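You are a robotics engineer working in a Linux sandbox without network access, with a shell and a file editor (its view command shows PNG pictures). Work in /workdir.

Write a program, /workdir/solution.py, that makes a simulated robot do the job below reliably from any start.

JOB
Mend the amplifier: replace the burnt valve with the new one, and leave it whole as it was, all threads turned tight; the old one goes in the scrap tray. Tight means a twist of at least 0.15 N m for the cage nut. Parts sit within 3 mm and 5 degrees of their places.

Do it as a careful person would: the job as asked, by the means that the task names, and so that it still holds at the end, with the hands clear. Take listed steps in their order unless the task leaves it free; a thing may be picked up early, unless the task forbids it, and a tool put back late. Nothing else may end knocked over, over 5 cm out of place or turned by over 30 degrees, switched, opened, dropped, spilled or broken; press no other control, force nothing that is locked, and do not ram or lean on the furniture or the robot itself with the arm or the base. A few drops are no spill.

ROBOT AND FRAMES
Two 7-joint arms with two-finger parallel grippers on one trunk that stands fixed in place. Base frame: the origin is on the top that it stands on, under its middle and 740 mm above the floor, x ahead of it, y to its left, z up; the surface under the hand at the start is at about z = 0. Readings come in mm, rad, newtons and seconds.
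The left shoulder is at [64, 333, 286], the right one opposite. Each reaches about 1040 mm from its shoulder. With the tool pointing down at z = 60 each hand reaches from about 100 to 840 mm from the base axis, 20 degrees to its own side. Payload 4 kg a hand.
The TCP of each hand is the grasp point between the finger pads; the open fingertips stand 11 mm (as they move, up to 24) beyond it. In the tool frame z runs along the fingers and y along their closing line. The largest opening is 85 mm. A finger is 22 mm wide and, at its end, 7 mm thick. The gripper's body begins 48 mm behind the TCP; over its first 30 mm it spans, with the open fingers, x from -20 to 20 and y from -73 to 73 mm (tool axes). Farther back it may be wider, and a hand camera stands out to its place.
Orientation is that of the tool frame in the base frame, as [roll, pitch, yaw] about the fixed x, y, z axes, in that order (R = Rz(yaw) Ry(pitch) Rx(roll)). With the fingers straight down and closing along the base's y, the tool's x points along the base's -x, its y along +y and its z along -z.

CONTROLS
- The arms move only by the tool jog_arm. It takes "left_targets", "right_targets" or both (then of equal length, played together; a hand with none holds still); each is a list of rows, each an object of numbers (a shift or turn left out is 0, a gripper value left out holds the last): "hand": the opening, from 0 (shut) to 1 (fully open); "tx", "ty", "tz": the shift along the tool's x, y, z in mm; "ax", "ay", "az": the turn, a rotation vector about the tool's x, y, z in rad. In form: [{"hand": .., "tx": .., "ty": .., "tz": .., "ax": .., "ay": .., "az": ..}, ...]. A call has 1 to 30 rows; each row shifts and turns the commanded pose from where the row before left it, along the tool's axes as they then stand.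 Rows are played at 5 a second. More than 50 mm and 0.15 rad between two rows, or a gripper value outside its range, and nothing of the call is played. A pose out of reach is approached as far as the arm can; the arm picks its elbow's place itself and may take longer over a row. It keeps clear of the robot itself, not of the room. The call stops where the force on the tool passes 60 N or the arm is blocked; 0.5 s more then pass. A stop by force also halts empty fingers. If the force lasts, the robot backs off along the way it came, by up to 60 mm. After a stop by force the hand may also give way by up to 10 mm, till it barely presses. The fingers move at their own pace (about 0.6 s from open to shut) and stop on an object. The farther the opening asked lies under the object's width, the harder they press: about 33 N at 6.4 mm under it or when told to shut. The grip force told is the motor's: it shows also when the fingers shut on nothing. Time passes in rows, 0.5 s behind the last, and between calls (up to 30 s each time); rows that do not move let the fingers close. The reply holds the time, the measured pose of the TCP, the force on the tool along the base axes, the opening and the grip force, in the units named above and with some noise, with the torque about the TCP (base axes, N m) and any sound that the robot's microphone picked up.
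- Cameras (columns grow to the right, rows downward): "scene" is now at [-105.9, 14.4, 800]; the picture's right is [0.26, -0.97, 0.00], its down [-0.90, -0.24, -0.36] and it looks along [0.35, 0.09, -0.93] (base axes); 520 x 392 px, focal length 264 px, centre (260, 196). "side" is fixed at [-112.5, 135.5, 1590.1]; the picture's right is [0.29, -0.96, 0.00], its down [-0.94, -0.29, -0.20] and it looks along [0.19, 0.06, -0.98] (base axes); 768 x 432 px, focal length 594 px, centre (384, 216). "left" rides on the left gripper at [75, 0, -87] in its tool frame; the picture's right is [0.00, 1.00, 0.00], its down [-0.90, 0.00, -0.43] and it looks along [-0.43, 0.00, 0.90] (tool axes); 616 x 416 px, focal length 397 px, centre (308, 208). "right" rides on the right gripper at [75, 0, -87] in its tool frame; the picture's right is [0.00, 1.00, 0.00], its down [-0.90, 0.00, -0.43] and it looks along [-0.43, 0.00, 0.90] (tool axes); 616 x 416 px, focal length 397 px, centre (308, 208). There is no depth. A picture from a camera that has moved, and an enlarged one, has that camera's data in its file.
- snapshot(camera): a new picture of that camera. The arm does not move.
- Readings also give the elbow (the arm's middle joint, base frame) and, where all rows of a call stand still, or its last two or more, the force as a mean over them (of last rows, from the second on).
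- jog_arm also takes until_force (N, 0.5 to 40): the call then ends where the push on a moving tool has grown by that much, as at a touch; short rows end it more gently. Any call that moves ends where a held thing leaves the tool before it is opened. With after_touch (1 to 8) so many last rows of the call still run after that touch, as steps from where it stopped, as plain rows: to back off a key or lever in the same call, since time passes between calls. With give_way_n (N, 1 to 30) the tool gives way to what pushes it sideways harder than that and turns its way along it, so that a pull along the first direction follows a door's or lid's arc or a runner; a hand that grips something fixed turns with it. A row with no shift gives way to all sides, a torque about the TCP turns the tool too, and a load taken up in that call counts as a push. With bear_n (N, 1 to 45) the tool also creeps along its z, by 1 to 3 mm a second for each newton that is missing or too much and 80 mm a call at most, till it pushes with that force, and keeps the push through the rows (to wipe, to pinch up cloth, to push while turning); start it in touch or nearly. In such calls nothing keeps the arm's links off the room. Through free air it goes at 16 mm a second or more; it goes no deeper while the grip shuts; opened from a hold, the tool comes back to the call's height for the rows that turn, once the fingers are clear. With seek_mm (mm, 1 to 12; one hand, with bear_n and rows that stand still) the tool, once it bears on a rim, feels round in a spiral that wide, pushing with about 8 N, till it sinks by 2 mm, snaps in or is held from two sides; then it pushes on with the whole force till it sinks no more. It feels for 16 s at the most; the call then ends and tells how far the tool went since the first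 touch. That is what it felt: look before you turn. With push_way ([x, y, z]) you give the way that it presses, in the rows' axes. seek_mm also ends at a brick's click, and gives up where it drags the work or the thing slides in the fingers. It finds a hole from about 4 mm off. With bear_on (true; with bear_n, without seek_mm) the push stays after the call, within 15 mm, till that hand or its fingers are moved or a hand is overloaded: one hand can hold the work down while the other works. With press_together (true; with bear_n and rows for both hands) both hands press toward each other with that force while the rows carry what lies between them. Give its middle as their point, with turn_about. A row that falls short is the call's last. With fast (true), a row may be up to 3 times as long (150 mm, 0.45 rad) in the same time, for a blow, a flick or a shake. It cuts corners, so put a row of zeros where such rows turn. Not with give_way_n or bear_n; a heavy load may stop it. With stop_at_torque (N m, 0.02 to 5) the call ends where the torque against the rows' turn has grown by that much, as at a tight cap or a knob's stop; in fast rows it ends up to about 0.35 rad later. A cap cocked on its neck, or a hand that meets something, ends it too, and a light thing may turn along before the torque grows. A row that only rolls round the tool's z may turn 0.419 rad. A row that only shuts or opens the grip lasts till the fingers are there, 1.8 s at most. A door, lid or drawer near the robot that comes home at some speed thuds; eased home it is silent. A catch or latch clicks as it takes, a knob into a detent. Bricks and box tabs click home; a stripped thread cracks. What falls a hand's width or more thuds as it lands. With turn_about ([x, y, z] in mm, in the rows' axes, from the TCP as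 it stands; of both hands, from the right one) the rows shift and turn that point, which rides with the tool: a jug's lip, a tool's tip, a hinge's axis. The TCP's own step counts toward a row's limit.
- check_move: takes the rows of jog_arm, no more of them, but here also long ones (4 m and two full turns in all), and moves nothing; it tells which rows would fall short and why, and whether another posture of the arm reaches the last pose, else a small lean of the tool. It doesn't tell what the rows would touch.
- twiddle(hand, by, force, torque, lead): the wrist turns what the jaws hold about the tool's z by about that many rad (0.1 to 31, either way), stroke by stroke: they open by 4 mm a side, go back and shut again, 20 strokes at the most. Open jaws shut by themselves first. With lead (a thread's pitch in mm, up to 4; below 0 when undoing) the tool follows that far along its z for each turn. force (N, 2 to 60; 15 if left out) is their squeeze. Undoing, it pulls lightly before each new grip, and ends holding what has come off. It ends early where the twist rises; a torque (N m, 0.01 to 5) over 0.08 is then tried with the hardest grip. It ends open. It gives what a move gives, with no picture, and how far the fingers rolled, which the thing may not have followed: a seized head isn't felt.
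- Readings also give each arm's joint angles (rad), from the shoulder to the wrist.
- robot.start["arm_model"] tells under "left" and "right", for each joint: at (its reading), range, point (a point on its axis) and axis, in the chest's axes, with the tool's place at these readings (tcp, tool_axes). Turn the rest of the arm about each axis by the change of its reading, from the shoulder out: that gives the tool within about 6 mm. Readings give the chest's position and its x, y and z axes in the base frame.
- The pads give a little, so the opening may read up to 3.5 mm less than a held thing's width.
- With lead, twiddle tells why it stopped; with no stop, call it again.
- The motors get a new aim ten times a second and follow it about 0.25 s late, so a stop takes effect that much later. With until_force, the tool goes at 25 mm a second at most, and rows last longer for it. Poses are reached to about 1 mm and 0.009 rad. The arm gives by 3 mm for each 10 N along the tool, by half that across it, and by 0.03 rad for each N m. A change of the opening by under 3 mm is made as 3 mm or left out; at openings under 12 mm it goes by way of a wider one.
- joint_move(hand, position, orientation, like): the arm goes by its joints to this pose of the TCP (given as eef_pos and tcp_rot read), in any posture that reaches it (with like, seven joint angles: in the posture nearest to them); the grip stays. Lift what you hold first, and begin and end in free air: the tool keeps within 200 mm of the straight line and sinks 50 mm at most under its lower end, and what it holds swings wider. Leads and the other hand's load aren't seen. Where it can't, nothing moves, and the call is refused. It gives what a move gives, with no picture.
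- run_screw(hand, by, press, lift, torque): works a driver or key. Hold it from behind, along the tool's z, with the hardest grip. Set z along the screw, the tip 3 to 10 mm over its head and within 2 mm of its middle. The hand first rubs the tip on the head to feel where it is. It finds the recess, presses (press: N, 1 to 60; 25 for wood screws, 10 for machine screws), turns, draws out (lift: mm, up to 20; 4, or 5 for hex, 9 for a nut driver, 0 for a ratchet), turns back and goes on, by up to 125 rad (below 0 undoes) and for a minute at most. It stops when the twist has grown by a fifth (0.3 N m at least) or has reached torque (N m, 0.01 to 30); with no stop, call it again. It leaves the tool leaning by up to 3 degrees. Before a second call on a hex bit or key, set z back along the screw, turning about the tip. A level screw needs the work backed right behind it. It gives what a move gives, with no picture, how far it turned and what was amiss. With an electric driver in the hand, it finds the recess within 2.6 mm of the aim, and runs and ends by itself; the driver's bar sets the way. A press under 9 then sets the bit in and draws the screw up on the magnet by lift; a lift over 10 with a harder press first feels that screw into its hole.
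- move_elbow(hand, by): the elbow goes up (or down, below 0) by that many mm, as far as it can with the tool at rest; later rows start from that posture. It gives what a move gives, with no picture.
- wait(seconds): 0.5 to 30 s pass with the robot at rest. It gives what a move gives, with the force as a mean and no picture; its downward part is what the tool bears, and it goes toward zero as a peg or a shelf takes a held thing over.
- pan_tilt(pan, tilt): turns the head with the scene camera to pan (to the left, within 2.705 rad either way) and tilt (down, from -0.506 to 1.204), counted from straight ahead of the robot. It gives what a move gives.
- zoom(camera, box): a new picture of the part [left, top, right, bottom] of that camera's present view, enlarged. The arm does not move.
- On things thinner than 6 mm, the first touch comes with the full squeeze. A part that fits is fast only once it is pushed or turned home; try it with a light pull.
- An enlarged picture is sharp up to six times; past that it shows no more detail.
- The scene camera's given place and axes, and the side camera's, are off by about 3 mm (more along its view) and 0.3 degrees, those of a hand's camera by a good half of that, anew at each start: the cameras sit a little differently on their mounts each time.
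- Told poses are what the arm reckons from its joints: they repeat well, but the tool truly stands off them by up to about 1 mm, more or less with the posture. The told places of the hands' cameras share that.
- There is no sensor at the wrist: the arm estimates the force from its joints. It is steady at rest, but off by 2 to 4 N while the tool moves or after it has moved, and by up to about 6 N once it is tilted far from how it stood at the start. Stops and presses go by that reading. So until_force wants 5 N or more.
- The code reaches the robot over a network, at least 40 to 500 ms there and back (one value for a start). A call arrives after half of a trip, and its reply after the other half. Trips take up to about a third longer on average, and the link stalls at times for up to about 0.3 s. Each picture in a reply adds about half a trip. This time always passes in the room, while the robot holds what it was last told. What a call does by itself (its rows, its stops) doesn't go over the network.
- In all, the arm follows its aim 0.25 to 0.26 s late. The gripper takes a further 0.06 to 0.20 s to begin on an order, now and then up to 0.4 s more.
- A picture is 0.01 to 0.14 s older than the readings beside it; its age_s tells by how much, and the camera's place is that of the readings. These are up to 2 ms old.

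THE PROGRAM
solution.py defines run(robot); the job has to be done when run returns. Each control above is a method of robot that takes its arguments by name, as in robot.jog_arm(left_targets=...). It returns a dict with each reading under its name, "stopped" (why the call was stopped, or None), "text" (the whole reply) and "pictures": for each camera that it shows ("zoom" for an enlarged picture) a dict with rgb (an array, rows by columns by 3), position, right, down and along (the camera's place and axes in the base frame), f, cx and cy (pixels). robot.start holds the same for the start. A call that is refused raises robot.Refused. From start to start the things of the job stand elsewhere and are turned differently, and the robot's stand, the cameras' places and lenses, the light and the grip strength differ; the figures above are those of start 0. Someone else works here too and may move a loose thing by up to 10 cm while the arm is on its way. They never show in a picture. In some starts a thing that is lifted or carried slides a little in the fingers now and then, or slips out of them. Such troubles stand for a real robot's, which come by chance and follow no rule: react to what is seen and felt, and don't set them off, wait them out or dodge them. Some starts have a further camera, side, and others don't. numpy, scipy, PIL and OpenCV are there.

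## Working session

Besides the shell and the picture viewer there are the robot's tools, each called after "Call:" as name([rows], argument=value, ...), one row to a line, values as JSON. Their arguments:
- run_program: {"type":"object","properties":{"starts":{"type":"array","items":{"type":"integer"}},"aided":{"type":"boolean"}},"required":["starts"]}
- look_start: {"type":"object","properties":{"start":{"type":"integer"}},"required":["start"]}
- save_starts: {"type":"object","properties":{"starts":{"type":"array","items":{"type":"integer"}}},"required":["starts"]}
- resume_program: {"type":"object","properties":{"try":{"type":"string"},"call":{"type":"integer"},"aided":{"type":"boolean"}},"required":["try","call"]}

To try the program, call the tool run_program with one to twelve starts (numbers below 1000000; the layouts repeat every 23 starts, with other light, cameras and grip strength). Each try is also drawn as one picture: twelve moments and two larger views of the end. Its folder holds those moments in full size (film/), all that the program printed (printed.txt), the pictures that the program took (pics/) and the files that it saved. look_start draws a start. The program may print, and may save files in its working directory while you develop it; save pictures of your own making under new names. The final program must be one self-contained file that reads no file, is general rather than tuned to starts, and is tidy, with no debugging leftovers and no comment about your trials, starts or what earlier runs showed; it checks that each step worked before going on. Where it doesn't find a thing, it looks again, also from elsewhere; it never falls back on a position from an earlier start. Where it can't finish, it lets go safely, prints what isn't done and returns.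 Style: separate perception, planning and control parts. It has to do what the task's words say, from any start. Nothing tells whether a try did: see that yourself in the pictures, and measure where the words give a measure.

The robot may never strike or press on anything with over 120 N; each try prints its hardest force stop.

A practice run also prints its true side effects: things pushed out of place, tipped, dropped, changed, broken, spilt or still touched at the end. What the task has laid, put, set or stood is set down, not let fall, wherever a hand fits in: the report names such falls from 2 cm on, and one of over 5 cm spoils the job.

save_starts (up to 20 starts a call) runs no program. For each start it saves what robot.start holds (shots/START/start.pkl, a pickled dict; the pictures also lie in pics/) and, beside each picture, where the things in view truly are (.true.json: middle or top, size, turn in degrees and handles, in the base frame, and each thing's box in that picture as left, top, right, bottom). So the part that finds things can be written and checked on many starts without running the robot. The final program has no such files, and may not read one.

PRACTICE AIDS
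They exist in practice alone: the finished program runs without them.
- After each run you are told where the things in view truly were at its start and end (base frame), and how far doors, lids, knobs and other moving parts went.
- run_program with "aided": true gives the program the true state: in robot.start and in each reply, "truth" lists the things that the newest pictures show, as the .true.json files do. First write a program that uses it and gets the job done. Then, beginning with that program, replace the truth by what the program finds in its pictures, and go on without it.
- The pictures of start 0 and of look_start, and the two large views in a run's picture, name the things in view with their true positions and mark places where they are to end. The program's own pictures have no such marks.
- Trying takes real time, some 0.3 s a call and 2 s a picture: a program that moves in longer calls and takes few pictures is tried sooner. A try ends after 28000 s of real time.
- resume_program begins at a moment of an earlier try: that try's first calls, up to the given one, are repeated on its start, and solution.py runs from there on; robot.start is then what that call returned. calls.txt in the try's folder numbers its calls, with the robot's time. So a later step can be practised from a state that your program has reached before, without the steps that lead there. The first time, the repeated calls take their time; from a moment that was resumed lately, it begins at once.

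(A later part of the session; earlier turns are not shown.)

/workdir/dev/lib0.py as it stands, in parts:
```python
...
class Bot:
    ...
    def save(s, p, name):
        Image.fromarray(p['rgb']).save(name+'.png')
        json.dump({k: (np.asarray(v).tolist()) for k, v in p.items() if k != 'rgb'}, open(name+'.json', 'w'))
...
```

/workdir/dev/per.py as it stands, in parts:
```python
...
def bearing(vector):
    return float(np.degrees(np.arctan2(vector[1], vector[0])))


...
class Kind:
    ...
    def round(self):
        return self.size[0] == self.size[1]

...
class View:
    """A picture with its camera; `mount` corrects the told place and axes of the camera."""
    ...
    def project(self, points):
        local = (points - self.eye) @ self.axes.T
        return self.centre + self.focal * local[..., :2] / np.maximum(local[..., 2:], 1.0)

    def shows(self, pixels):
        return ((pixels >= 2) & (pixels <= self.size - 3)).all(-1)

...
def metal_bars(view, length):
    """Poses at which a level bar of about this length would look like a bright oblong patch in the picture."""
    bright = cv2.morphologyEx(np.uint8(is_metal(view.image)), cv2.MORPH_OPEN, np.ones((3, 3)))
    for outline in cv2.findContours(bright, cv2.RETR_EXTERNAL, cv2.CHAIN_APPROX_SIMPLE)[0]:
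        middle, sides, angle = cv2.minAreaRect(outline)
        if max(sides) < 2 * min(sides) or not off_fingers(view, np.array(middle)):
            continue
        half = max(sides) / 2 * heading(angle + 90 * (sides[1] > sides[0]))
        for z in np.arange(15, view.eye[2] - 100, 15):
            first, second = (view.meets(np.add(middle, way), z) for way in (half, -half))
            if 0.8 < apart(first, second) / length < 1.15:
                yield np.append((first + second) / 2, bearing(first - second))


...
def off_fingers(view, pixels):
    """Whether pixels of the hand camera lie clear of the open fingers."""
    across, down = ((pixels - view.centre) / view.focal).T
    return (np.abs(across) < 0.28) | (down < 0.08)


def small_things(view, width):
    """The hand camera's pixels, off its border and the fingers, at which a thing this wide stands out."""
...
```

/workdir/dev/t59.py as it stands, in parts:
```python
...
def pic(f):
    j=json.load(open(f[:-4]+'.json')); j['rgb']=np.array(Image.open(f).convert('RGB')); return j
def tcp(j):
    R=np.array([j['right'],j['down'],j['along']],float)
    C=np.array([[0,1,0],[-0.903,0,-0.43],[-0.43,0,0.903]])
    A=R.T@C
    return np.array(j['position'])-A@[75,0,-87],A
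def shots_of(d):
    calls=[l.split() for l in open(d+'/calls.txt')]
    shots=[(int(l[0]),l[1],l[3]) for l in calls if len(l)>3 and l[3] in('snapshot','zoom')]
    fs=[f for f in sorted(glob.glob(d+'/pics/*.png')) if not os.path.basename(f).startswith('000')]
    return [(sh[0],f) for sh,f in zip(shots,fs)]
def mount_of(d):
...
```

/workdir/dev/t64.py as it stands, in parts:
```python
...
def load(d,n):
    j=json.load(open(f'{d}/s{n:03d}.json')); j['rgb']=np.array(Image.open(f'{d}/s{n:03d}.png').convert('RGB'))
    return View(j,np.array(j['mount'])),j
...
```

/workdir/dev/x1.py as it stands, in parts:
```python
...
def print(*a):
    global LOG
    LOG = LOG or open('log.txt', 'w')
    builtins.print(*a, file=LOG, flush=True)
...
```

```bash
cd /workdir/dev; cat src/d_arm.py; cat t72.py
```

```text
# ======================================================================================================
# Control: the arm
# ======================================================================================================

GIVE = 0.3      # mm per N along the tool
RESTS = {"left": ([220, 560, 430], 220, [0.7, -0.43, 1.06, 1.56, 0.38, 1.79, 2.84]),    # place, yaw and posture
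         "right": ([300, -150, 330], 90, [0.66, 0.0, 0.0, 1.8, 0.0, 1.4, 0.9])}


class Arm:
    """One arm. A waypoint is (x, y, z), then optionally yaw, tilt and roll as in `attitude`.

    The robot's rows are steps from the commanded pose, so that pose is tracked here as the aim.
    """

    def __init__(self, robot, side):
        self.robot, self.side, self.reply = robot, side, robot.start
        self.sounds = []
        self.held_width = None
        self.angles = np.array([50.0, 0.0, 0.0])
        self.reset_aim()

    def reading(self, name):
        return np.array(self.reply[f"{self.side}_{name}"], float)

    @property
    def position(self):
        return self.reading("eef_pos")

    @property
    def axes(self):
        return Rotation.from_euler("xyz", self.reading("tcp_rot")).as_matrix()

    @property
    def yaw(self):
        return nearest_angle(bearing(self.axes[:, 0]), self.angles[0], 360)

    @property
    def push(self):
        """The upward force on the tool."""
        return self.reading("ft_force")[2]

    @property
    def width(self):
        return float(self.reading("gripper_width"))

    def reset_aim(self):
        self.aim, self.aim_axes = self.position, self.axes
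        if not self.angles[2]:
            self.angles[0] = self.yaw

    def call(self, control, **arguments):
        self.reply = getattr(self.robot, control)(**arguments)
        self.sounds += [line for line in self.reply["text"].splitlines() if line.startswith("heard")]
        return self.reply["stopped"]

    def heard(self, sound):
        return any(sound in line for line in self.sounds)

    def jog(self, rows, **options):
        """Play rows. Returns whether the touch or twist asked for in the options ended them."""
        stopped = self.call("jog_arm", **{f"{self.side}_targets": rows}, **options)
        fell_short = "out of reach" in self.reply["text"]
        as_asked = bool(stopped) and "asked" in stopped
        if as_asked and "until_force" in options:
            self.aim[2] = self.position[2]
        elif stopped or fell_short:
            self.reset_aim()
        if stopped and not as_asked:
            self.call("wait", seconds=0.6)
        if self.held_width and (self.width < self.held_width / 2 or "left the tool" in (stopped or "")):
            self.held_width = None
            raise Dropped
        if fell_short or (stopped and not as_asked):
            raise Unfinished(f"the {self.side} arm did not get through: {stopped or 'out of reach'}")
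        return as_asked

    def rows(self, waypoints, step, turn_step=8):
        """The rows along straight lines through the waypoints, and the aim and angles where they end."""
        rows, aim, aim_axes, angles = [], self.aim, self.aim_axes, self.angles
        for waypoint in waypoints:
            start, run = aim, waypoint[:3] - aim
            swing = np.append(waypoint[3:], angles[len(waypoint) - 3:]) - angles
            leftover = Rotation.from_matrix(attitude(*angles).T @ aim_axes).as_rotvec()
            turning = np.abs(swing).sum() + np.degrees(np.linalg.norm(leftover))
            count = int(max(1, np.ceil(np.linalg.norm(run) / step), np.ceil(turning / turn_step)))
            for share in np.arange(1, count + 1) / count:
                axes = attitude(*(angles + share * swing)) @ Rotation.from_rotvec((1 - share) * leftover).as_matrix()
                shift = np.round(aim_axes.T @ (start + share * run - aim), 1)
                turn = np.round(Rotation.from_matrix(aim_axes.T @ axes).as_rotvec(), 3)
                rows.append(dict(zip(("tx", "ty", "tz", "ax", "ay", "az"), [*shift.tolist(), *turn.tolist()])))
                aim, aim_axes = aim + aim_axes @ shift, aim_axes @ Rotation.from_rotvec(turn).as_matrix()
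            angles = angles + swing
        return rows, (aim, aim_axes, angles)

    def can_follow(self, waypoints):
        rows, _ = self.rows(waypoints, 150, 25)
        reply = self.robot.check_move(**{f"{self.side}_targets": rows[:30]})
        return not reply.get(f"{self.side} hand would fall short")

    def move(self, *waypoints, step=45.0, opening=None):
        """Go through the waypoints and come to rest."""
        rows, end = self.rows(waypoints, step)
        if opening is not None:
            rows[0]["hand"] = min(opening / FULL_OPENING, 1)
        rows += [{"tz": 0.0}] * 2
        self.aim, self.aim_axes, self.angles = end
        for first in range(0, len(rows), 30):
            self.jog(rows[first:first + 30])

    def rise(self, by, step=45.0):
        self.move(self.aim + [0, 0, by], step=step)

    def feel(self, z, force=6.0, step=3.0):
        """Go up or down until the TCP is at height z or meets something. Returns whether it met something."""
        rows, end = self.rows([self.aim + [0, 0, z - self.position[2]]], step)
        self.aim, self.aim_axes, self.angles = end
        return any(self.jog(rows[first:first + 30], until_force=force) for first in range(0, len(rows), 30))

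    def way_to(self, goal, angles, height=CRUISE):
        """Waypoints from free air to a goal, by way of a height at which nothing is in the way."""
        self.aim = self.position
        if apart(self.aim, goal) < 15 and abs(angles[0] - self.angles[0]) < 20:
            height = max(self.aim[2], goal[2])
        up, *across = route(self.aim, goal, max(height, goal[2]))
        angles = np.append(angles, np.zeros(3 - len(angles)))
        return [up] + [[*point, *angles] for point in across]

    def travel(self, goal, angles, height=CRUISE, opening=None):
        self.move(*self.way_to(goal, angles, height), opening=opening)

    def settle(self, goal, yaw=None):
        """Go to a place close by, correcting by the readings."""
        for _ in range(3):
            miss, turn = goal - self.position, 0.0 if yaw is None else yaw - self.yaw
            if np.hypot(*miss[:2]) < 0.55 and abs(miss[2]) < 1 and abs(turn) < 0.2:
                return
            miss *= 1 if np.linalg.norm(miss) > 2 else 0.7
            self.move([*(self.aim + miss), self.angles[0] + turn], step=20)

    def grip(self, opening):
        if opening:
            self.held_width = None
        self.jog([{"hand": min(opening / FULL_OPENING, 1)}])

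    def lift_loosely(self, by):
        """Rise with the least squeeze, so that what is held swings down, and then hold it fast."""
        self.jog([{"hand": (self.width - 2.5) / FULL_OPENING}])
        self.rise(by, step=10)
        self.grip(0)

    def stroke(self, way, opening, sink=0.0, **options):
        """Roll the hand by one stroke, clockwise from above if `way` is 1, with the fingers at an opening."""
        sinks = np.diff(np.round(np.linspace(0, sink, 9), 1))
        rows = [{"az": way * STROKE / 8, "tz": float(part)} for part in sinks]
        self.aim = self.aim + sink * self.aim_axes[:, 2]
        self.aim_axes = self.aim_axes @ about_z(np.degrees(way * STROKE))
        self.angles[0] -= np.degrees(way * STROKE) / 2
        twisted = self.jog([{"hand": opening / FULL_OPENING}] + rows, **options)
        self.angles[0] -= 0 if twisted else np.degrees(way * STROKE) / 2
        return twisted

    def tighten(self, torque):
        """Turn what is between the fingers a little further. Returns whether the torque was reached."""
        stopped = self.call("twiddle", hand=self.side, by=16, lead=1, torque=torque)
        base, _, upper_arm, *_, wrist = np.degrees(self.reading("joint angles"))
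        self.angles[0] = base - upper_arm + wrist       # rough, but it tells which way round the hand has gone
        self.reset_aim()
        return bool(stopped) and "torque asked" in stopped

    def unload(self):
        for _ in range(4):
            if self.push > 4:
                self.rise(0.9 * GIVE * self.push, step=2)

    def swing_to_rest(self):
        place, yaw, posture = RESTS[self.side]
        self.call("joint_move", hand=self.side, position=place, like=posture,
                  orientation=Rotation.from_matrix(attitude(yaw)).as_euler("xyz").tolist())
        self.reset_aim()

    def unwind(self):
        """If the upper arm has rolled far over, go to the rest and take up the plain posture there."""
        if abs(self.reading("joint angles")[2]) > 0.9:
            place, yaw, _ = RESTS[self.side]
            self.travel(place, [yaw], height=290)
            self.call("move_elbow", hand=self.side, by=300)
            self.swing_to_rest()


from t59 import *
for d in sys.argv[1:]:
    d='/workdir/runs/'+d
    S=shots_of(d); calls=[l.split() for l in open(d+'/calls.txt')]
    waits=[int(l[0]) for l in calls if len(l)>3 and l[3]=='wait']
    zooms=[int(l[0]) for l in calls if len(l)>3 and l[3]=='zoom']
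    print(d[-12:],'waits',waits,'zooms',zooms)
    for w in waits:
        before=[(c,f) for c,f in S if c<w and 'right' in f][-1]; after=[(c,f) for c,f in S if c>w and 'right' in f][0]
        print('  ',w,before[0],tcp(pic(before[1]))[0],'->',after[0],tcp(pic(after[1]))[0])
```

Call:
run_program(starts=[272,273,274,275,276,277,278,279,280,281,282,283])

```text
start 272: the program ran to its end; ended at 1054 s after 470 calls; force stops 0; side effects: none; picture: runs/066_start272/film.png
truly, at the start (base frame, mm): amplifier chassis middle [202.0, 85.0, 94.0], turned -114.0 degrees; valve cage middle [162.0, 102.0, 128.0], turned -114.0 degrees; good valve middle [174.0, 128.0, 102.0], turned -114.0 degrees; new valve middle [246.0, -141.0, 55.0], turned 164.0 degrees; cage nut middle [201.0, 190.0, 184.0], turned -114.0 degrees; cage nut middle [124.0, 14.0, 184.0], turned -114.0 degrees; burnt valve middle [151.0, 76.0, 102.0], turned -114.0 degrees; scrap tray top [31.0, -180.0, 2.0], turned -84.0 degrees; valve stand middle [238.0, -170.0, 11.0], turned -106.0 degrees
truly, at the end (base frame, mm): amplifier chassis middle [202.0, 85.0, 94.0], turned -114.0 degrees; valve cage middle [163.0, 102.0, 128.0], turned -114.0 degrees; good valve middle [174.0, 128.0, 102.0], turned -114.0 degrees; new valve middle [151.0, 76.0, 102.0], turned 140.0 degrees; cage nut middle [201.0, 190.0, 183.0], turned 53.0 degrees; cage nut middle [124.0, 14.0, 183.0], turned -55.0 degrees; burnt valve middle [36.0, -179.0, 19.0], turned -102.0 degrees; scrap tray top [31.0, -180.0, 2.0], turned -84.0 degrees; valve stand middle [237.0, -170.0, 11.0], turned -106.0 degrees; scrap tray middle [31.0, -180.0, 18.0], turned -84.0 degrees; amplifier leaflet middle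 [458.0, 508.0, 133.0], turned -99.0 degrees
The amplifier is mended.

start 273: the program ran to its end; ended at 1123 s after 467 calls; force stops 0; side effects: none; picture: runs/066_start273/film.png
truly, at the start (base frame, mm): amplifier chassis middle [177.0, 113.0, 94.0], turned -90.0 degrees; valve cage middle [134.0, 114.0, 128.0], turned -90.0 degrees; new valve middle [377.0, -50.0, 55.0], turned 149.0 degrees; cage nut middle [134.0, 210.0, 184.0], turned -90.0 degrees; cage nut middle [133.0, 18.0, 184.0], turned -90.0 degrees; scrap tray top [74.0, -174.0, 2.0], turned -94.0 degrees; valve stand middle [361.0, -76.0, 11.0], turned -121.0 degrees
truly, at the end (base frame, mm): amplifier chassis middle [177.0, 113.0, 94.0], turned -90.0 degrees; valve cage middle [134.0, 115.0, 128.0], turned -90.0 degrees; new valve middle [134.0, 86.0, 102.0], turned 149.0 degrees; cage nut middle [134.0, 210.0, 183.0], turned 96.0 degrees; cage nut middle [134.0, 18.0, 183.0], turned 5.0 degrees; burnt valve middle [77.0, -172.0, 19.0], turned -116.0 degrees; scrap tray top [74.0, -174.0, 2.0], turned -94.0 degrees; valve stand middle [361.0, -76.0, 11.0], turned -121.0 degrees; scrap tray middle [74.0, -174.0, 18.0], turned -94.0 degrees; amplifier leaflet middle [453.0, 528.0, 133.0], turned -90.0 degrees
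The amplifier is mended.

start 274: the program ran to its end; ended at 1057 s after 474 calls; force stops 0; side effects: none; picture: runs/066_start274/film.png
truly, at the start (base frame, mm): amplifier chassis middle [192.0, 120.0, 94.0], turned -73.0 degrees; valve cage middle [151.0, 107.0, 128.0], turned -73.0 degrees; new valve middle [179.0, -135.0, 55.0], turned -170.0 degrees; cage nut middle [123.0, 198.0, 184.0], turned -73.0 degrees; cage nut middle [180.0, 15.0, 184.0], turned -73.0 degrees; scrap tray top [61.0, -152.0, 2.0], turned -91.0 degrees
truly, at the end (base frame, mm): amplifier chassis middle [192.0, 120.0, 94.0], turned -73.0 degrees; valve cage middle [151.0, 106.0, 127.0], turned -73.0 degrees; new valve middle [160.0, 80.0, 102.0], turned -148.0 degrees; cage nut middle [123.0, 198.0, 183.0], turned 95.0 degrees; cage nut middle [180.0, 15.0, 183.0], turned 14.0 degrees; burnt valve middle [66.0, -150.0, 19.0], turned -52.0 degrees; scrap tray top [61.0, -152.0, 2.0], turned -91.0 degrees; valve stand middle [184.0, -165.0, 11.0], turned -80.0 degrees; scrap tray middle [61.0, -152.0, 18.0], turned -91.0 degrees; amplifier leaflet middle [452.0, 480.0, 133.0], turned -94.0 degrees
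The amplifier is mended.

start 275: the program ran to its end; ended at 1004 s after 463 calls; force stops 0; side effects: none; picture: runs/066_start275/film.png
truly, at the start (base frame, mm): amplifier chassis middle [214.0, 108.0, 94.0], turned -107.0 degrees; valve cage middle [173.0, 120.0, 128.0], turned -107.0 degrees; new valve middle [285.0, -131.0, 55.0], turned -176.0 degrees; cage nut middle [201.0, 212.0, 184.0], turned -107.0 degrees; cage nut middle [145.0, 28.0, 184.0], turned -107.0 degrees; scrap tray top [90.0, -175.0, 2.0], turned -87.0 degrees; amplifier leaflet middle [465.0, 467.0, 133.0], turned -89.0 degrees; valve stand middle [287.0, -161.0, 11.0], turned -86.0 degrees
truly, at the end (base frame, mm): amplifier chassis middle [214.0, 108.0, 94.0], turned -107.0 degrees; valve cage middle [174.0, 121.0, 127.0], turned -107.0 degrees; new valve middle [165.0, 93.0, 102.0], turned 168.0 degrees; cage nut middle [201.0, 212.0, 183.0], turned 55.0 degrees; cage nut middle [145.0, 28.0, 183.0], turned -49.0 degrees; burnt valve middle [89.0, -171.0, 19.0], turned -116.0 degrees; scrap tray top [90.0, -175.0, 2.0], turned -87.0 degrees; valve stand middle [287.0, -161.0, 11.0], turned -86.0 degrees; scrap tray middle [90.0, -175.0, 18.0], turned -87.0 degrees; amplifier leaflet middle [465.0, 467.0, 133.0], turned -89.0 degrees
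The amplifier is mended.

start 276: the program ran to its end; ended at 1023 s after 475 calls; force stops 0; side effects: none; picture: runs/066_start276/film.png
truly, at the start (base frame, mm): amplifier chassis middle [186.0, 109.0, 94.0], turned -88.0 degrees; valve cage middle [143.0, 107.0, 128.0], turned -88.0 degrees; new valve middle [175.0, -76.0, 55.0], turned -180.0 degrees; cage nut middle [140.0, 203.0, 184.0], turned -88.0 degrees; cage nut middle [146.0, 11.0, 184.0], turned -88.0 degrees; scrap tray top [30.0, -151.0, 2.0], turned -95.0 degrees; valve stand middle [175.0, -106.0, 11.0], turned -90.0 degrees
truly, at the end (base frame, mm): amplifier chassis middle [186.0, 109.0, 94.0], turned -88.0 degrees; valve cage middle [142.0, 107.0, 128.0], turned -88.0 degrees; new valve middle [144.0, 79.0, 102.0], turned -162.0 degrees; cage nut middle [139.0, 203.0, 183.0], turned 99.0 degrees; cage nut middle [146.0, 11.0, 183.0], turned 6.0 degrees; burnt valve middle [29.0, -145.0, 19.0], turned -109.0 degrees; scrap tray top [30.0, -151.0, 2.0], turned -95.0 degrees; valve stand middle [175.0, -106.0, 11.0], turned -90.0 degrees; amplifier leaflet middle [426.0, 497.0, 133.0], turned -105.0 degrees; scrap tray middle [30.0, -151.0, 18.0], turned -95.0 degrees
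The amplifier is mended.

start 277: the program ran to its end; ended at 994 s after 487 calls; force stops 0; side effects: none; picture: runs/066_start277/film.png
truly, at the start (base frame, mm): amplifier chassis middle [240.0, 167.0, 94.0], turned -93.0 degrees; valve cage middle [197.0, 170.0, 128.0], turned -93.0 degrees; new valve middle [244.0, -89.0, 55.0], turned -171.0 degrees; cage nut middle [203.0, 266.0, 184.0], turned -93.0 degrees; cage nut middle [192.0, 74.0, 184.0], turned -93.0 degrees; scrap tray top [56.0, -156.0, 2.0], turned -108.0 degrees
truly, at the end (base frame, mm): amplifier chassis middle [240.0, 167.0, 94.0], turned -93.0 degrees; valve cage middle [199.0, 170.0, 128.0], turned -93.0 degrees; new valve middle [196.0, 142.0, 102.0], turned -173.0 degrees; cage nut middle [202.0, 266.0, 184.0], turned 22.0 degrees; cage nut middle [192.0, 74.0, 184.0], turned 59.0 degrees; burnt valve middle [59.0, -154.0, 19.0], turned -114.0 degrees; scrap tray top [56.0, -156.0, 2.0], turned -108.0 degrees; valve stand middle [249.0, -118.0, 11.0], turned -81.0 degrees; scrap tray middle [56.0, -156.0, 18.0], turned -108.0 degrees
The amplifier is mended.

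start 278: the program ran to its end; ended at 1030 s after 504 calls; force stops 0; side effects: none; picture: runs/066_start278/film.png
truly, at the start (base frame, mm): amplifier chassis middle [229.0, 157.0, 94.0], turned -97.0 degrees; valve cage middle [186.0, 162.0, 128.0], turned -97.0 degrees; new valve middle [313.0, -66.0, 55.0], turned 156.0 degrees; cage nut middle [197.0, 257.0, 184.0], turned -97.0 degrees; cage nut middle [175.0, 67.0, 184.0], turned -97.0 degrees; scrap tray top [137.0, -133.0, 2.0], turned -67.0 degrees; valve stand middle [301.0, -93.0, 11.0], turned -114.0 degrees; amplifier leaflet middle [490.0, 528.0, 133.0], turned -91.0 degrees; scrap tray middle [137.0, -133.0, 18.0], turned -67.0 degrees
truly, at the end (base frame, mm): amplifier chassis middle [229.0, 157.0, 94.0], turned -97.0 degrees; valve cage middle [187.0, 162.0, 127.0], turned -97.0 degrees; new valve middle [183.0, 134.0, 102.0], turned 149.0 degrees; clamp cap middle [179.0, 99.0, 155.0], turned -96.0 degrees; cage nut middle [198.0, 258.0, 183.0], turned 69.0 degrees; cage nut middle [175.0, 67.0, 183.0], turned -10.0 degrees; burnt valve middle [136.0, -131.0, 19.0], turned -113.0 degrees; scrap tray top [137.0, -133.0, 2.0], turned -67.0 degrees; valve stand middle [301.0, -93.0, 11.0], turned -114.0 degrees; scrap tray middle [137.0, -133.0, 18.0], turned -67.0 degrees; amplifier leaflet middle [490.0, 528.0, 133.0], turned -91.0 degrees
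The amplifier is mended.

start 279: the program ran to its end; ended at 991 s after 482 calls; force stops 0; side effects: none; picture: runs/066_start279/film.png
truly, at the start (base frame, mm): amplifier chassis middle [219.0, 158.0, 94.0], turned -91.0 degrees; valve cage middle [176.0, 158.0, 128.0], turned -91.0 degrees; good valve middle [176.0, 186.0, 102.0], turned -91.0 degrees; new valve middle [317.0, -95.0, 55.0], turned -150.0 degrees; cage nut middle [177.0, 254.0, 184.0], turned -91.0 degrees; cage nut middle [174.0, 62.0, 184.0], turned -91.0 degrees; burnt valve middle [175.0, 130.0, 102.0], turned -91.0 degrees; scrap tray top [154.0, -98.0, 2.0], turned -108.0 degrees; amplifier leaflet middle [481.0, 378.0, 133.0], turned -100.0 degrees
truly, at the end (base frame, mm): amplifier chassis middle [219.0, 157.0, 94.0], turned -91.0 degrees; valve cage middle [176.0, 159.0, 127.0], turned -91.0 degrees; good valve middle [176.0, 186.0, 102.0], turned -91.0 degrees; new valve middle [175.0, 130.0, 103.0], turned -152.0 degrees; cage nut middle [177.0, 254.0, 183.0], turned 76.0 degrees; cage nut middle [174.0, 62.0, 183.0], turned -5.0 degrees; burnt valve middle [156.0, -97.0, 19.0], turned -122.0 degrees; scrap tray top [154.0, -98.0, 2.0], turned -108.0 degrees; valve stand middle [332.0, -121.0, 11.0], turned -60.0 degrees; scrap tray middle [154.0, -98.0, 18.0], turned -108.0 degrees
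The amplifier is mended.

start 280: the program ran to its end; ended at 1064 s after 476 calls; force stops 0; side effects: none; picture: runs/066_start280/film.png
truly, at the start (base frame, mm): amplifier chassis middle [236.0, 142.0, 94.0], turned -86.0 degrees; valve cage middle [193.0, 139.0, 128.0], turned -86.0 degrees; good valve middle [191.0, 167.0, 102.0], turned -86.0 degrees; new valve middle [208.0, -51.0, 55.0], turned -142.0 degrees; cage nut middle [186.0, 235.0, 184.0], turned -86.0 degrees; cage nut middle [200.0, 43.0, 184.0], turned -86.0 degrees; burnt valve middle [195.0, 111.0, 102.0], turned -86.0 degrees; scrap tray top [40.0, -165.0, 2.0], turned -66.0 degrees; valve stand middle [226.0, -74.0, 11.0], turned -52.0 degrees
truly, at the end (base frame, mm): amplifier chassis middle [236.0, 142.0, 94.0], turned -86.0 degrees; valve cage middle [194.0, 139.0, 127.0], turned -86.0 degrees; good valve middle [191.0, 167.0, 102.0], turned -86.0 degrees; new valve middle [195.0, 111.0, 102.0], turned -109.0 degrees; cage nut middle [186.0, 235.0, 183.0], turned 79.0 degrees; cage nut middle [200.0, 43.0, 183.0], turned 7.0 degrees; burnt valve middle [42.0, -162.0, 19.0], turned -116.0 degrees; scrap tray top [40.0, -165.0, 2.0], turned -66.0 degrees; valve stand middle [226.0, -74.0, 11.0], turned -52.0 degrees; scrap tray middle [40.0, -165.0, 18.0], turned -66.0 degrees; amplifier leaflet middle [479.0, 481.0, 133.0], turned -89.0 degrees
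The amplifier is mended.

start 281: the program ran to its end; ended at 1058 s after 492 calls; force stops 0; side effects: none; picture: runs/066_start281/film.png
truly, at the start (base frame, mm): amplifier chassis middle [249.0, 149.0, 94.0], turned -102.0 degrees; valve cage middle [207.0, 158.0, 128.0], turned -102.0 degrees; new valve middle [260.0, -56.0, 55.0], turned -159.0 degrees; cage nut middle [227.0, 252.0, 184.0], turned -102.0 degrees; cage nut middle [187.0, 64.0, 184.0], turned -102.0 degrees; scrap tray top [72.0, -178.0, 2.0], turned -101.0 degrees
truly, at the end (base frame, mm): amplifier chassis middle [249.0, 149.0, 94.0], turned -102.0 degrees; valve cage middle [207.0, 160.0, 127.0], turned -102.0 degrees; new valve middle [201.0, 131.0, 103.0], turned -169.0 degrees; cage nut middle [227.0, 252.0, 183.0], turned 30.0 degrees; cage nut middle [188.0, 64.0, 183.0], turned -50.0 degrees; burnt valve middle [71.0, -175.0, 19.0], turned -111.0 degrees; scrap tray top [72.0, -178.0, 2.0], turned -101.0 degrees; valve stand middle [270.0, -84.0, 11.0], turned -69.0 degrees; scrap tray middle [72.0, -178.0, 18.0], turned -101.0 degrees
The amplifier is mended.

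start 282: the program ran to its end; ended at 1168 s after 494 calls; force stops 0; side effects: none; picture: runs/066_start282/film.png
truly, at the start (base frame, mm): amplifier chassis middle [236.0, 134.0, 94.0], turned -68.0 degrees; valve cage middle [196.0, 118.0, 128.0], turned -68.0 degrees; good valve middle [185.0, 144.0, 102.0], turned -68.0 degrees; new valve middle [271.0, -79.0, 55.0], turned 152.0 degrees; cage nut middle [160.0, 207.0, 184.0], turned -68.0 degrees; cage nut middle [232.0, 29.0, 184.0], turned -68.0 degrees; burnt valve middle [206.0, 92.0, 102.0], turned -68.0 degrees; scrap tray top [64.0, -166.0, 2.0], turned -59.0 degrees; valve stand middle [257.0, -105.0, 11.0], turned -118.0 degrees
truly, at the end (base frame, mm): amplifier chassis middle [236.0, 134.0, 94.0], turned -68.0 degrees; valve cage middle [196.0, 117.0, 127.0], turned -68.0 degrees; good valve middle [185.0, 144.0, 102.0], turned -68.0 degrees; new valve middle [206.0, 92.0, 102.0], turned 174.0 degrees; cage nut middle [160.0, 207.0, 183.0], turned 103.0 degrees; cage nut middle [232.0, 29.0, 183.0], turned 24.0 degrees; burnt valve middle [64.0, -164.0, 19.0], turned -114.0 degrees; scrap tray top [64.0, -166.0, 2.0], turned -59.0 degrees; valve stand middle [257.0, -105.0, 11.0], turned -118.0 degrees; scrap tray middle [64.0, -166.0, 18.0], turned -59.0 degrees; amplifier leaflet middle [465.0, 556.0, 133.0], turned -77.0 degrees
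The amplifier is mended.

start 283: the program ran to its end; ended at 1187 s after 619 calls; force stops 0; side effects: none; picture: runs/066_start283/film.png
truly, at the start (base frame, mm): amplifier chassis middle [181.0, 73.0, 94.0], turned -92.0 degrees; valve cage middle [138.0, 75.0, 128.0], turned -92.0 degrees; new valve middle [208.0, -220.0, 55.0], turned 165.0 degrees; cage nut middle [141.0, 171.0, 184.0], turned -92.0 degrees; cage nut middle [135.0, -21.0, 184.0], turned -92.0 degrees; scrap tray top [30.0, -180.0, 2.0], turned -93.0 degrees; amplifier leaflet middle [414.0, 362.0, 133.0], turned -93.0 degrees; valve stand middle [200.0, -249.0, 11.0], turned -105.0 degrees
truly, at the end (base frame, mm): amplifier chassis middle [181.0, 73.0, 94.0], turned -92.0 degrees; valve clamp middle [138.0, 75.0, 154.0], turned -92.0 degrees; valve cage middle [455.0, -30.0, 73.0], turned -90.0 degrees; good valve middle [139.0, 103.0, 102.0], turned -92.0 degrees; new valve middle [137.0, 47.0, 102.0], turned 143.0 degrees; clamp cap middle [140.0, 139.0, 155.0], turned -91.0 degrees; clamp cap middle [136.0, 11.0, 155.0], turned -91.0 degrees; cage nut middle [346.0, -214.0, 8.0], turned -52.0 degrees; cage nut middle [522.0, -234.0, 8.0], turned 22.0 degrees; burnt valve middle [28.0, -179.0, 19.0], turned -85.0 degrees; scrap tray top [30.0, -180.0, 2.0], turned -93.0 degrees; valve stand middle [200.0, -249.0, 11.0], turned -105.0 degrees; scrap tray middle [30.0, -180.0, 18.0], turned -93.0 degrees; amplifier leaflet middle [414.0, 362.0, 133.0], turned -93.0 degrees
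Stopped: the cage nut was not found. Not done: pick up the fallen cage nut; put back a cage; put back a cage nut; put back a cage nut.
```

```bash
cd /workdir/dev; python3 t72.py 066_start283 | cut -c1-600; cat > t78.py <<'EOF'
from t59 import *
d='/workdir/runs/'+sys.argv[1]; lo=int(sys.argv[2]); hi=int(sys.argv[3]) if len(sys.argv)>3 else 9999
for c,f in shots_of(d):
    if lo<=c<=hi:
        j=json.load(open(f[:-4]+'.json')); p,A=tcp(j); print(c,os.path.basename(f),p,'yaw %.0f'%bearing(A[:,0]))
EOF
python3 t78.py 066_start283 0 | awk 'NR>8' | cut -c1-70
```

```text
066_start283 waits [] zooms [430, 434, 435, 442, 449, 450, 454, 455, 456, 457, 461, 468, 546, 547, 548, 552, 553, 554, 561, 562, 563, 570, 571, 572, 573, 580, 581, 582, 583, 599, 600, 601, 602, 609, 613, 614, 615]
23 028_right.png [ 194.3 -254.4  214. ] yaw 90
25 031_right.png [133.2 -21.6 244.9] yaw 88
59 079_right.png [ 469.  -244.5   58.1] yaw 90
63 084_right.png [ 469.1 -243.9   67.8] yaw 90
65 086_right.png [139.7 168.8 244.3] yaw 74
99 128_right.png [ 346.  -215.2   57.4] yaw 90
103 132_right.png [ 346.7 -215.1   68.1] yaw 90
108 138_right.png [137.5  74.9 246.1] yaw 88
123 154_right.png [455.4 -29.4 181.3] yaw 90
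127 158_right.png [454.8 -29.4 190.8] yaw 90
129 161_right.png [135.7  10.2 213.5] yaw 88
139 171_right.png [ 469.6 -309.6   57.3] yaw 90
143 176_right.png [ 469.5 -310.    67.7] yaw 90
145 178_right.png [139.5 138.8 215.1] yaw 69
156 190_right.png [ 330.4 -279.4   58. ] yaw 90
160 194_right.png [ 330.6 -279.5   67.3] yaw 90
162 196_right.png [137.2  74.3 215.8] yaw 88
172 207_right.png [ 399.1 -330.6   61.3] yaw 90
176 211_right.png [ 399.3 -330.7   70.8] yaw 90
178 214_right.png [139.  108.9 291.9] yaw 88
183 219_right.png [135.   44.9 171. ] yaw 88
195 232_right.png [136.9  45.8 166.5] yaw 88
198 235_right.png [  94.6 -171.8  241.7] yaw -170
202 239_right.png [  48.3 -178.5   51.6] yaw 165
206 243_right.png [  99.3 -168.5  241.2] yaw -170
210 248_right.png [ 207.1 -221.2  174.7] yaw 90
213 251_right.png [ 207.1 -220.6  119. ] yaw 75
217 255_right.png [ 207.2 -221.    84. ] yaw 75
219 257_right.png [ 207.1 -221.    84. ] yaw 75
221 259_right.png [ 207.1 -221.7  114.1] yaw 75
223 261_right.png [135.3  46.9 217.5] yaw 53
228 267_right.png [136.   46.2 135.7] yaw 53
240 279_right.png [136.   45.7 165.6] yaw 53
248 288_right.png [ 400.7 -329.   122.2] yaw 90
251 291_right.png [ 399.2 -330.4   66.5] yaw 90
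257 297_right.png [ 399.4 -329.8   30.9] yaw 90
259 299_right.png [ 399.4 -329.8   30.7] yaw 90
262 302_right.png [135.7  73.8 211.8] yaw 88
267 308_right.png [137.4  74.9 173.6] yaw 88
270 311_right.png [137.2  74.5 208.5] yaw 88
273 314_right.png [ 331.7 -278.2  119.3] yaw 90
276 317_right.png [ 330.5 -278.8   62.8] yaw 90
282 323_right.png [ 329.8 -277.9   28.6] yaw 90
284 325_right.png [ 329.7 -277.9   28.6] yaw 90
287 328_right.png [139.4 138.5 209.1] yaw 70
294 336_right.png [140.4 138.9 176. ] yaw 70
306 348_right.png [ 470.9 -308.9  119.3] yaw 90
309 351_right.png [ 468.8 -309.8   63.2] yaw 90
313 355_right.png [ 469.4 -310.2   28.5] yaw 90
315 357_right.png [ 469.4 -310.1   28.5] yaw 90
318 361_right.png [134.2   8.9 209.6] yaw 88
324 367_right.png [135.7  10.5 176.1] yaw 88
339 383_right.png [456.5 -27.  241.4] yaw 90
342 386_right.png [454.6 -28.  186.4] yaw 90
345 389_right.png [455.6 -28.5 151.1] yaw 90
347 391_right.png [455.7 -28.4 151.4] yaw 90
350 394_right.png [136.5  73.5 350.9] yaw 89
356 400_right.png [138.1  73.9 206.4] yaw 88
359 403_right.png [137.8  73.5 241.8] yaw 88
362 406_right.png [ 346.8 -214.2  119.1] yaw 90
365 410_right.png [ 345.9 -214.6   62.5] yaw 90
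369 414_right.png [ 346.6 -214.5   29. ] yaw 90
371 416_right.png [ 346.5 -214.5   29. ] yaw 90
374 419_right.png [139.6 170.1 240.3] yaw 74
381 426_right.png [141.1 170.7 210.9] yaw 73
385 430_right.png [140.7 170.6 238.5] yaw 73
410 458_right.png [140.5 170.8 238.5] yaw 74
413 461_right.png [ 469.5 -243.5  119.3] yaw 90
416 464_right.png [ 469.2 -243.5   63.1] yaw 90
420 468_right.png [ 469.  -243.8  117.9] yaw 90
423 471_right.png [ 469.2 -243.9  117.9] yaw 20
426 474_right.png [ 468.4 -244.3  118.1] yaw 160
429 477_right.png [ 469.6 -218.5  291.1] yaw 90
430 478_zoom.png [ 469.6 -218.6  291.1] yaw 90
433 481_right.png [ 479.3 -244.2  291.9] yaw 20
434 482_zoom.png [ 479.3 -244.2  291.8] yaw 20
435 483_zoom.png [ 479.3 -244.2  291.8] yaw 20
438 486_right.png [ 469.7 -330.4  300.9] yaw 90
441 490_right.png [ 469.5 -109.5  300.9] yaw 90
442 491_zoom.png [ 469.4 -109.4  300.8] yaw 90
445 494_right.png [ 279.8 -380.7  300.9] yaw 90
448 497_right.png [ 188.9 -150.3  301. ] yaw 90
449 498_zoom.png [ 189.  -150.4  301. ] yaw 90
450 499_zoom.png [ 189.  -150.4  301. ] yaw 90
453 502_right.png [449.5 110.1 300.9] yaw 90
454 503_zoom.png [449.4 110.2 301. ] yaw 90
455 504_zoom.png [449.4 110.2 301. ] yaw 90
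456 505_zoom.png [449.4 110.2 301. ] yaw 90
457 506_zoom.png [449.4 110.2 301. ] yaw 90
460 509_right.png [189.7  49.5 301.4] yaw 90
461 510_zoom.png [189.7  49.5 301.4] yaw 90
467 516_right.png [201.8 250.5 301.7] yaw 90
468 517_zoom.png [201.8 250.4 301.8] yaw 90
471 521_right.png [ 467.  -245.1  290.2] yaw 170
476 526_right.png [139.8 170.2 244.9] yaw 74
509 561_right.png [ 345.5 -213.4   58. ] yaw 90
513 565_right.png [ 345.5 -213.6   68.4] yaw 91
518 570_right.png [137.5  74.5 246.7] yaw 88
529 582_right.png [455.3 -28.3 181.3] yaw 90
533 586_right.png [454.6 -29.3 190.6] yaw 90
536 589_right.png [ 469.3 -243.5  116.9] yaw 90
539 592_right.png [ 469.  -243.4  118.4] yaw 20
542 595_right.png [ 468.7 -244.7  118.2] yaw 160
545 598_right.png [ 469.5 -219.7  291.2] yaw 90
546 599_zoom.png [ 469.6 -219.7  291.1] yaw 90
547 600_zoom.png [ 469.6 -219.7  291.1] yaw 90
548 601_zoom.png [ 469.6 -219.7  291.1] yaw 90
551 604_right.png [ 479.3 -244.1  291.5] yaw 20
552 605_zoom.png [ 479.3 -244.1  291.5] yaw 20
553 606_zoom.png [ 479.3 -244.1  291.5] yaw 20
554 607_zoom.png [ 479.3 -244.1  291.5] yaw 20
557 610_right.png [ 469.7 -329.9  299.9] yaw 90
560 613_right.png [ 469.2 -110.3  302.2] yaw 90
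561 614_zoom.png [ 469.2 -110.4  302.2] yaw 90
562 615_zoom.png [ 469.2 -110.4  302.2] yaw 90
563 616_zoom.png [ 469.2 -110.4  302.2] yaw 90
566 619_right.png [ 280.3 -380.1  299.8] yaw 90
569 622_right.png [ 189.1 -150.4  301.6] yaw 90
570 623_zoom.png [ 189.2 -150.4  301.6] yaw 90
571 625_zoom.png [ 189.2 -150.4  301.6] yaw 90
572 626_zoom.png [ 189.2 -150.4  301.6] yaw 90
573 627_zoom.png [ 189.2 -150.4  301.6] yaw 90
579 633_right.png [450.7 109.4 299.2] yaw 90
580 634_zoom.png [450.8 109.3 299.4] yaw 90
581 635_zoom.png [450.8 109.3 299.4] yaw 90
582 636_zoom.png [450.8 109.3 299.4] yaw 90
583 637_zoom.png [450.8 109.3 299.4] yaw 90
586 640_right.png [214.5  77.6 173.7] yaw 20
589 643_right.png [214.7  78.4 213.5] yaw 90
592 646_right.png [215.   76.8 173.2] yaw 160
598 652_right.png [189.1  50.3 302. ] yaw 90
599 653_zoom.png [189.1  50.3 302. ] yaw 90
600 654_zoom.png [189.1  50.3 302. ] yaw 90
601 655_zoom.png [189.1  50.3 302. ] yaw 90
602 656_zoom.png [189.1  50.3 302. ] yaw 90
608 662_right.png [199.2 249.7 302. ] yaw 90
609 663_zoom.png [199.3 249.6 302. ] yaw 90
612 667_right.png [ 469.5 -243.5  290.6] yaw 170
613 668_zoom.png [ 469.4 -243.5  290.7] yaw 170
614 669_zoom.png [ 469.5 -243.5  290.6] yaw 170
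615 670_zoom.png [ 469.4 -243.5  290.6] yaw 170
```

View /workdir/runs/066_start283/film.png

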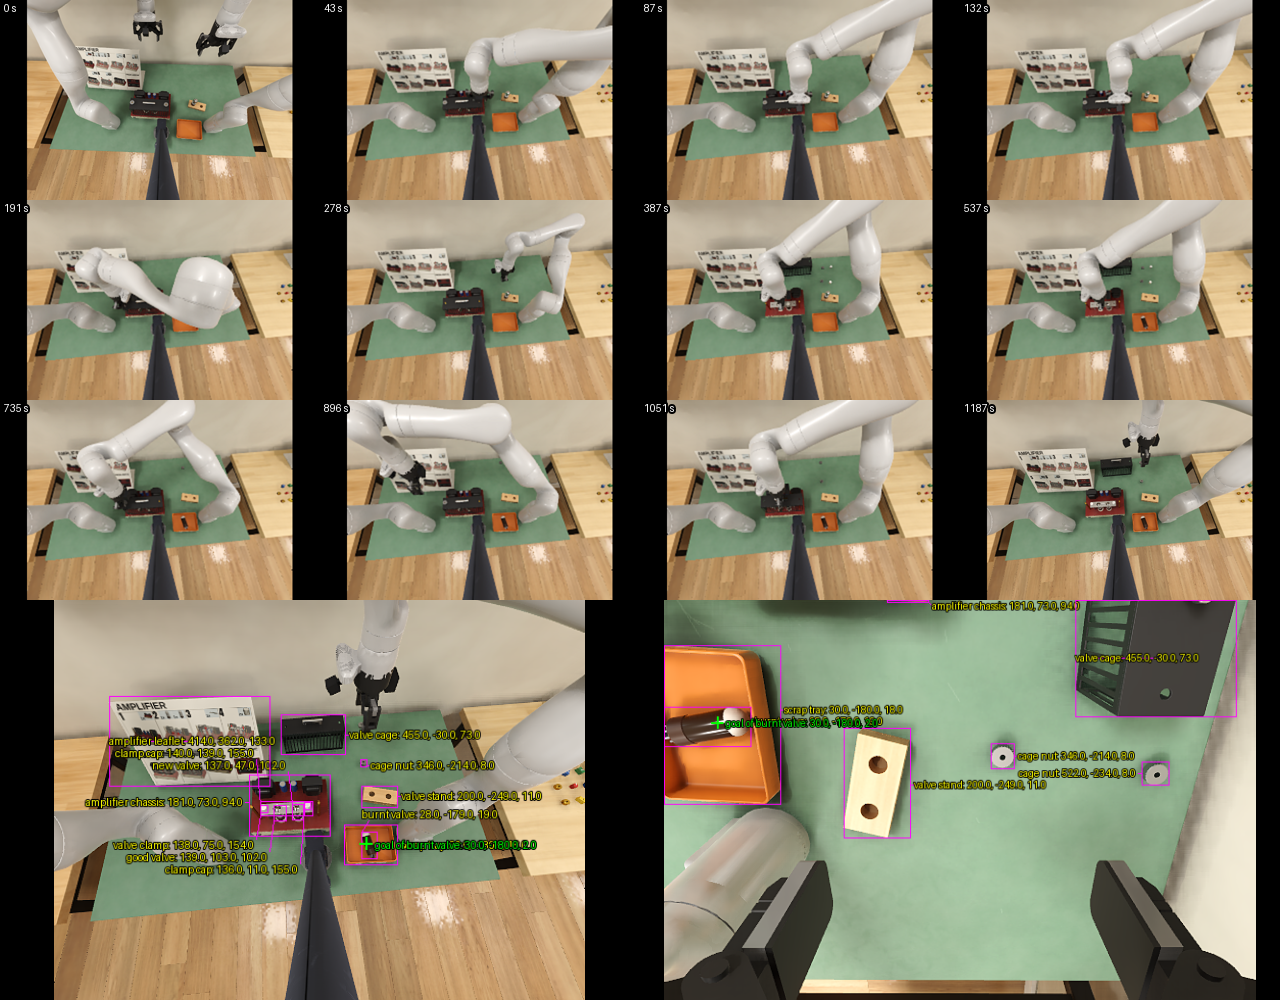

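```bash
cd /workdir/dev; cat > t79.py <<'EOF'
from t59 import *
import cv2
d='/workdir/runs/066_start283'
S=dict(shots_of(d)); tiles=[]
for c in (413,416,420,429,430,433):
    im=cv2.resize(pic(S[c])['rgb'],(616,416)); cv2.putText(im,str(c),(4,16),0,0.6,(255,0,0),2); tiles.append(im)
Image.fromarray(np.vstack([np.hstack(tiles[0::3]+[])[:0] if False else np.hstack(tiles[i:i+2]) for i in (0,2,4)])).save('f283.png')
mount,amp=mount_of(d); print(mount,amp)
for c in (413,416,420,423,426,429,433,438,441,471,545,551,557,560,612):
    v=View(pic(S[c]),mount); px=v.project(np.array([522,-234,10.]))
    st=small_things(v,24.5)
    print(c,'true px',px,'shows',v.shows(px),'off_fingers',off_fingers(v,px),'nearest cand',np.linalg.norm(st-px,axis=1).min().round(1) if len(st) else None,len(st))
EOF
python3 t79.py
```

```text
[-0.3 -1.6 -0.7 -0.   0.   0. ] [137.7  74.5   0.   88.1]
413 true px [408.4 162.8] shows True off_fingers True nearest cand 88.1 5
416 true px [442.7 209.4] shows True off_fingers True nearest cand 39.5 7
420 true px [410.2 163. ] shows True off_fingers True nearest cand 29.3 3
423 true px [327.6  76. ] shows True off_fingers True nearest cand 15.6 3
426 true px [357.  256.1] shows True off_fingers True nearest cand 21.2 3
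429 true px [363.7 127.3] shows True off_fingers True nearest cand 17.1 14
433 true px [314.   62.1] shows True off_fingers True nearest cand 9.2 12
438 true px [370.4  -7.3] shows False off_fingers True nearest cand 78.3 12
441 true px [355.9 225.4] shows True off_fingers True nearest cand 13.8 19
471 true px [328.7 166.6] shows True off_fingers True nearest cand 16.4 10
545 true px [362.9 128.9] shows True off_fingers True nearest cand 17.4 19
551 true px [315.4  63.5] shows True off_fingers True nearest cand 9.3 19
557 true px [370.4  -4.3] shows False off_fingers True nearest cand 78.3 14
560 true px [356.4 226. ] shows True off_fingers True nearest cand 13.8 27
612 true px [325.5 163. ] shows True off_fingers True nearest cand 13.5 26
```

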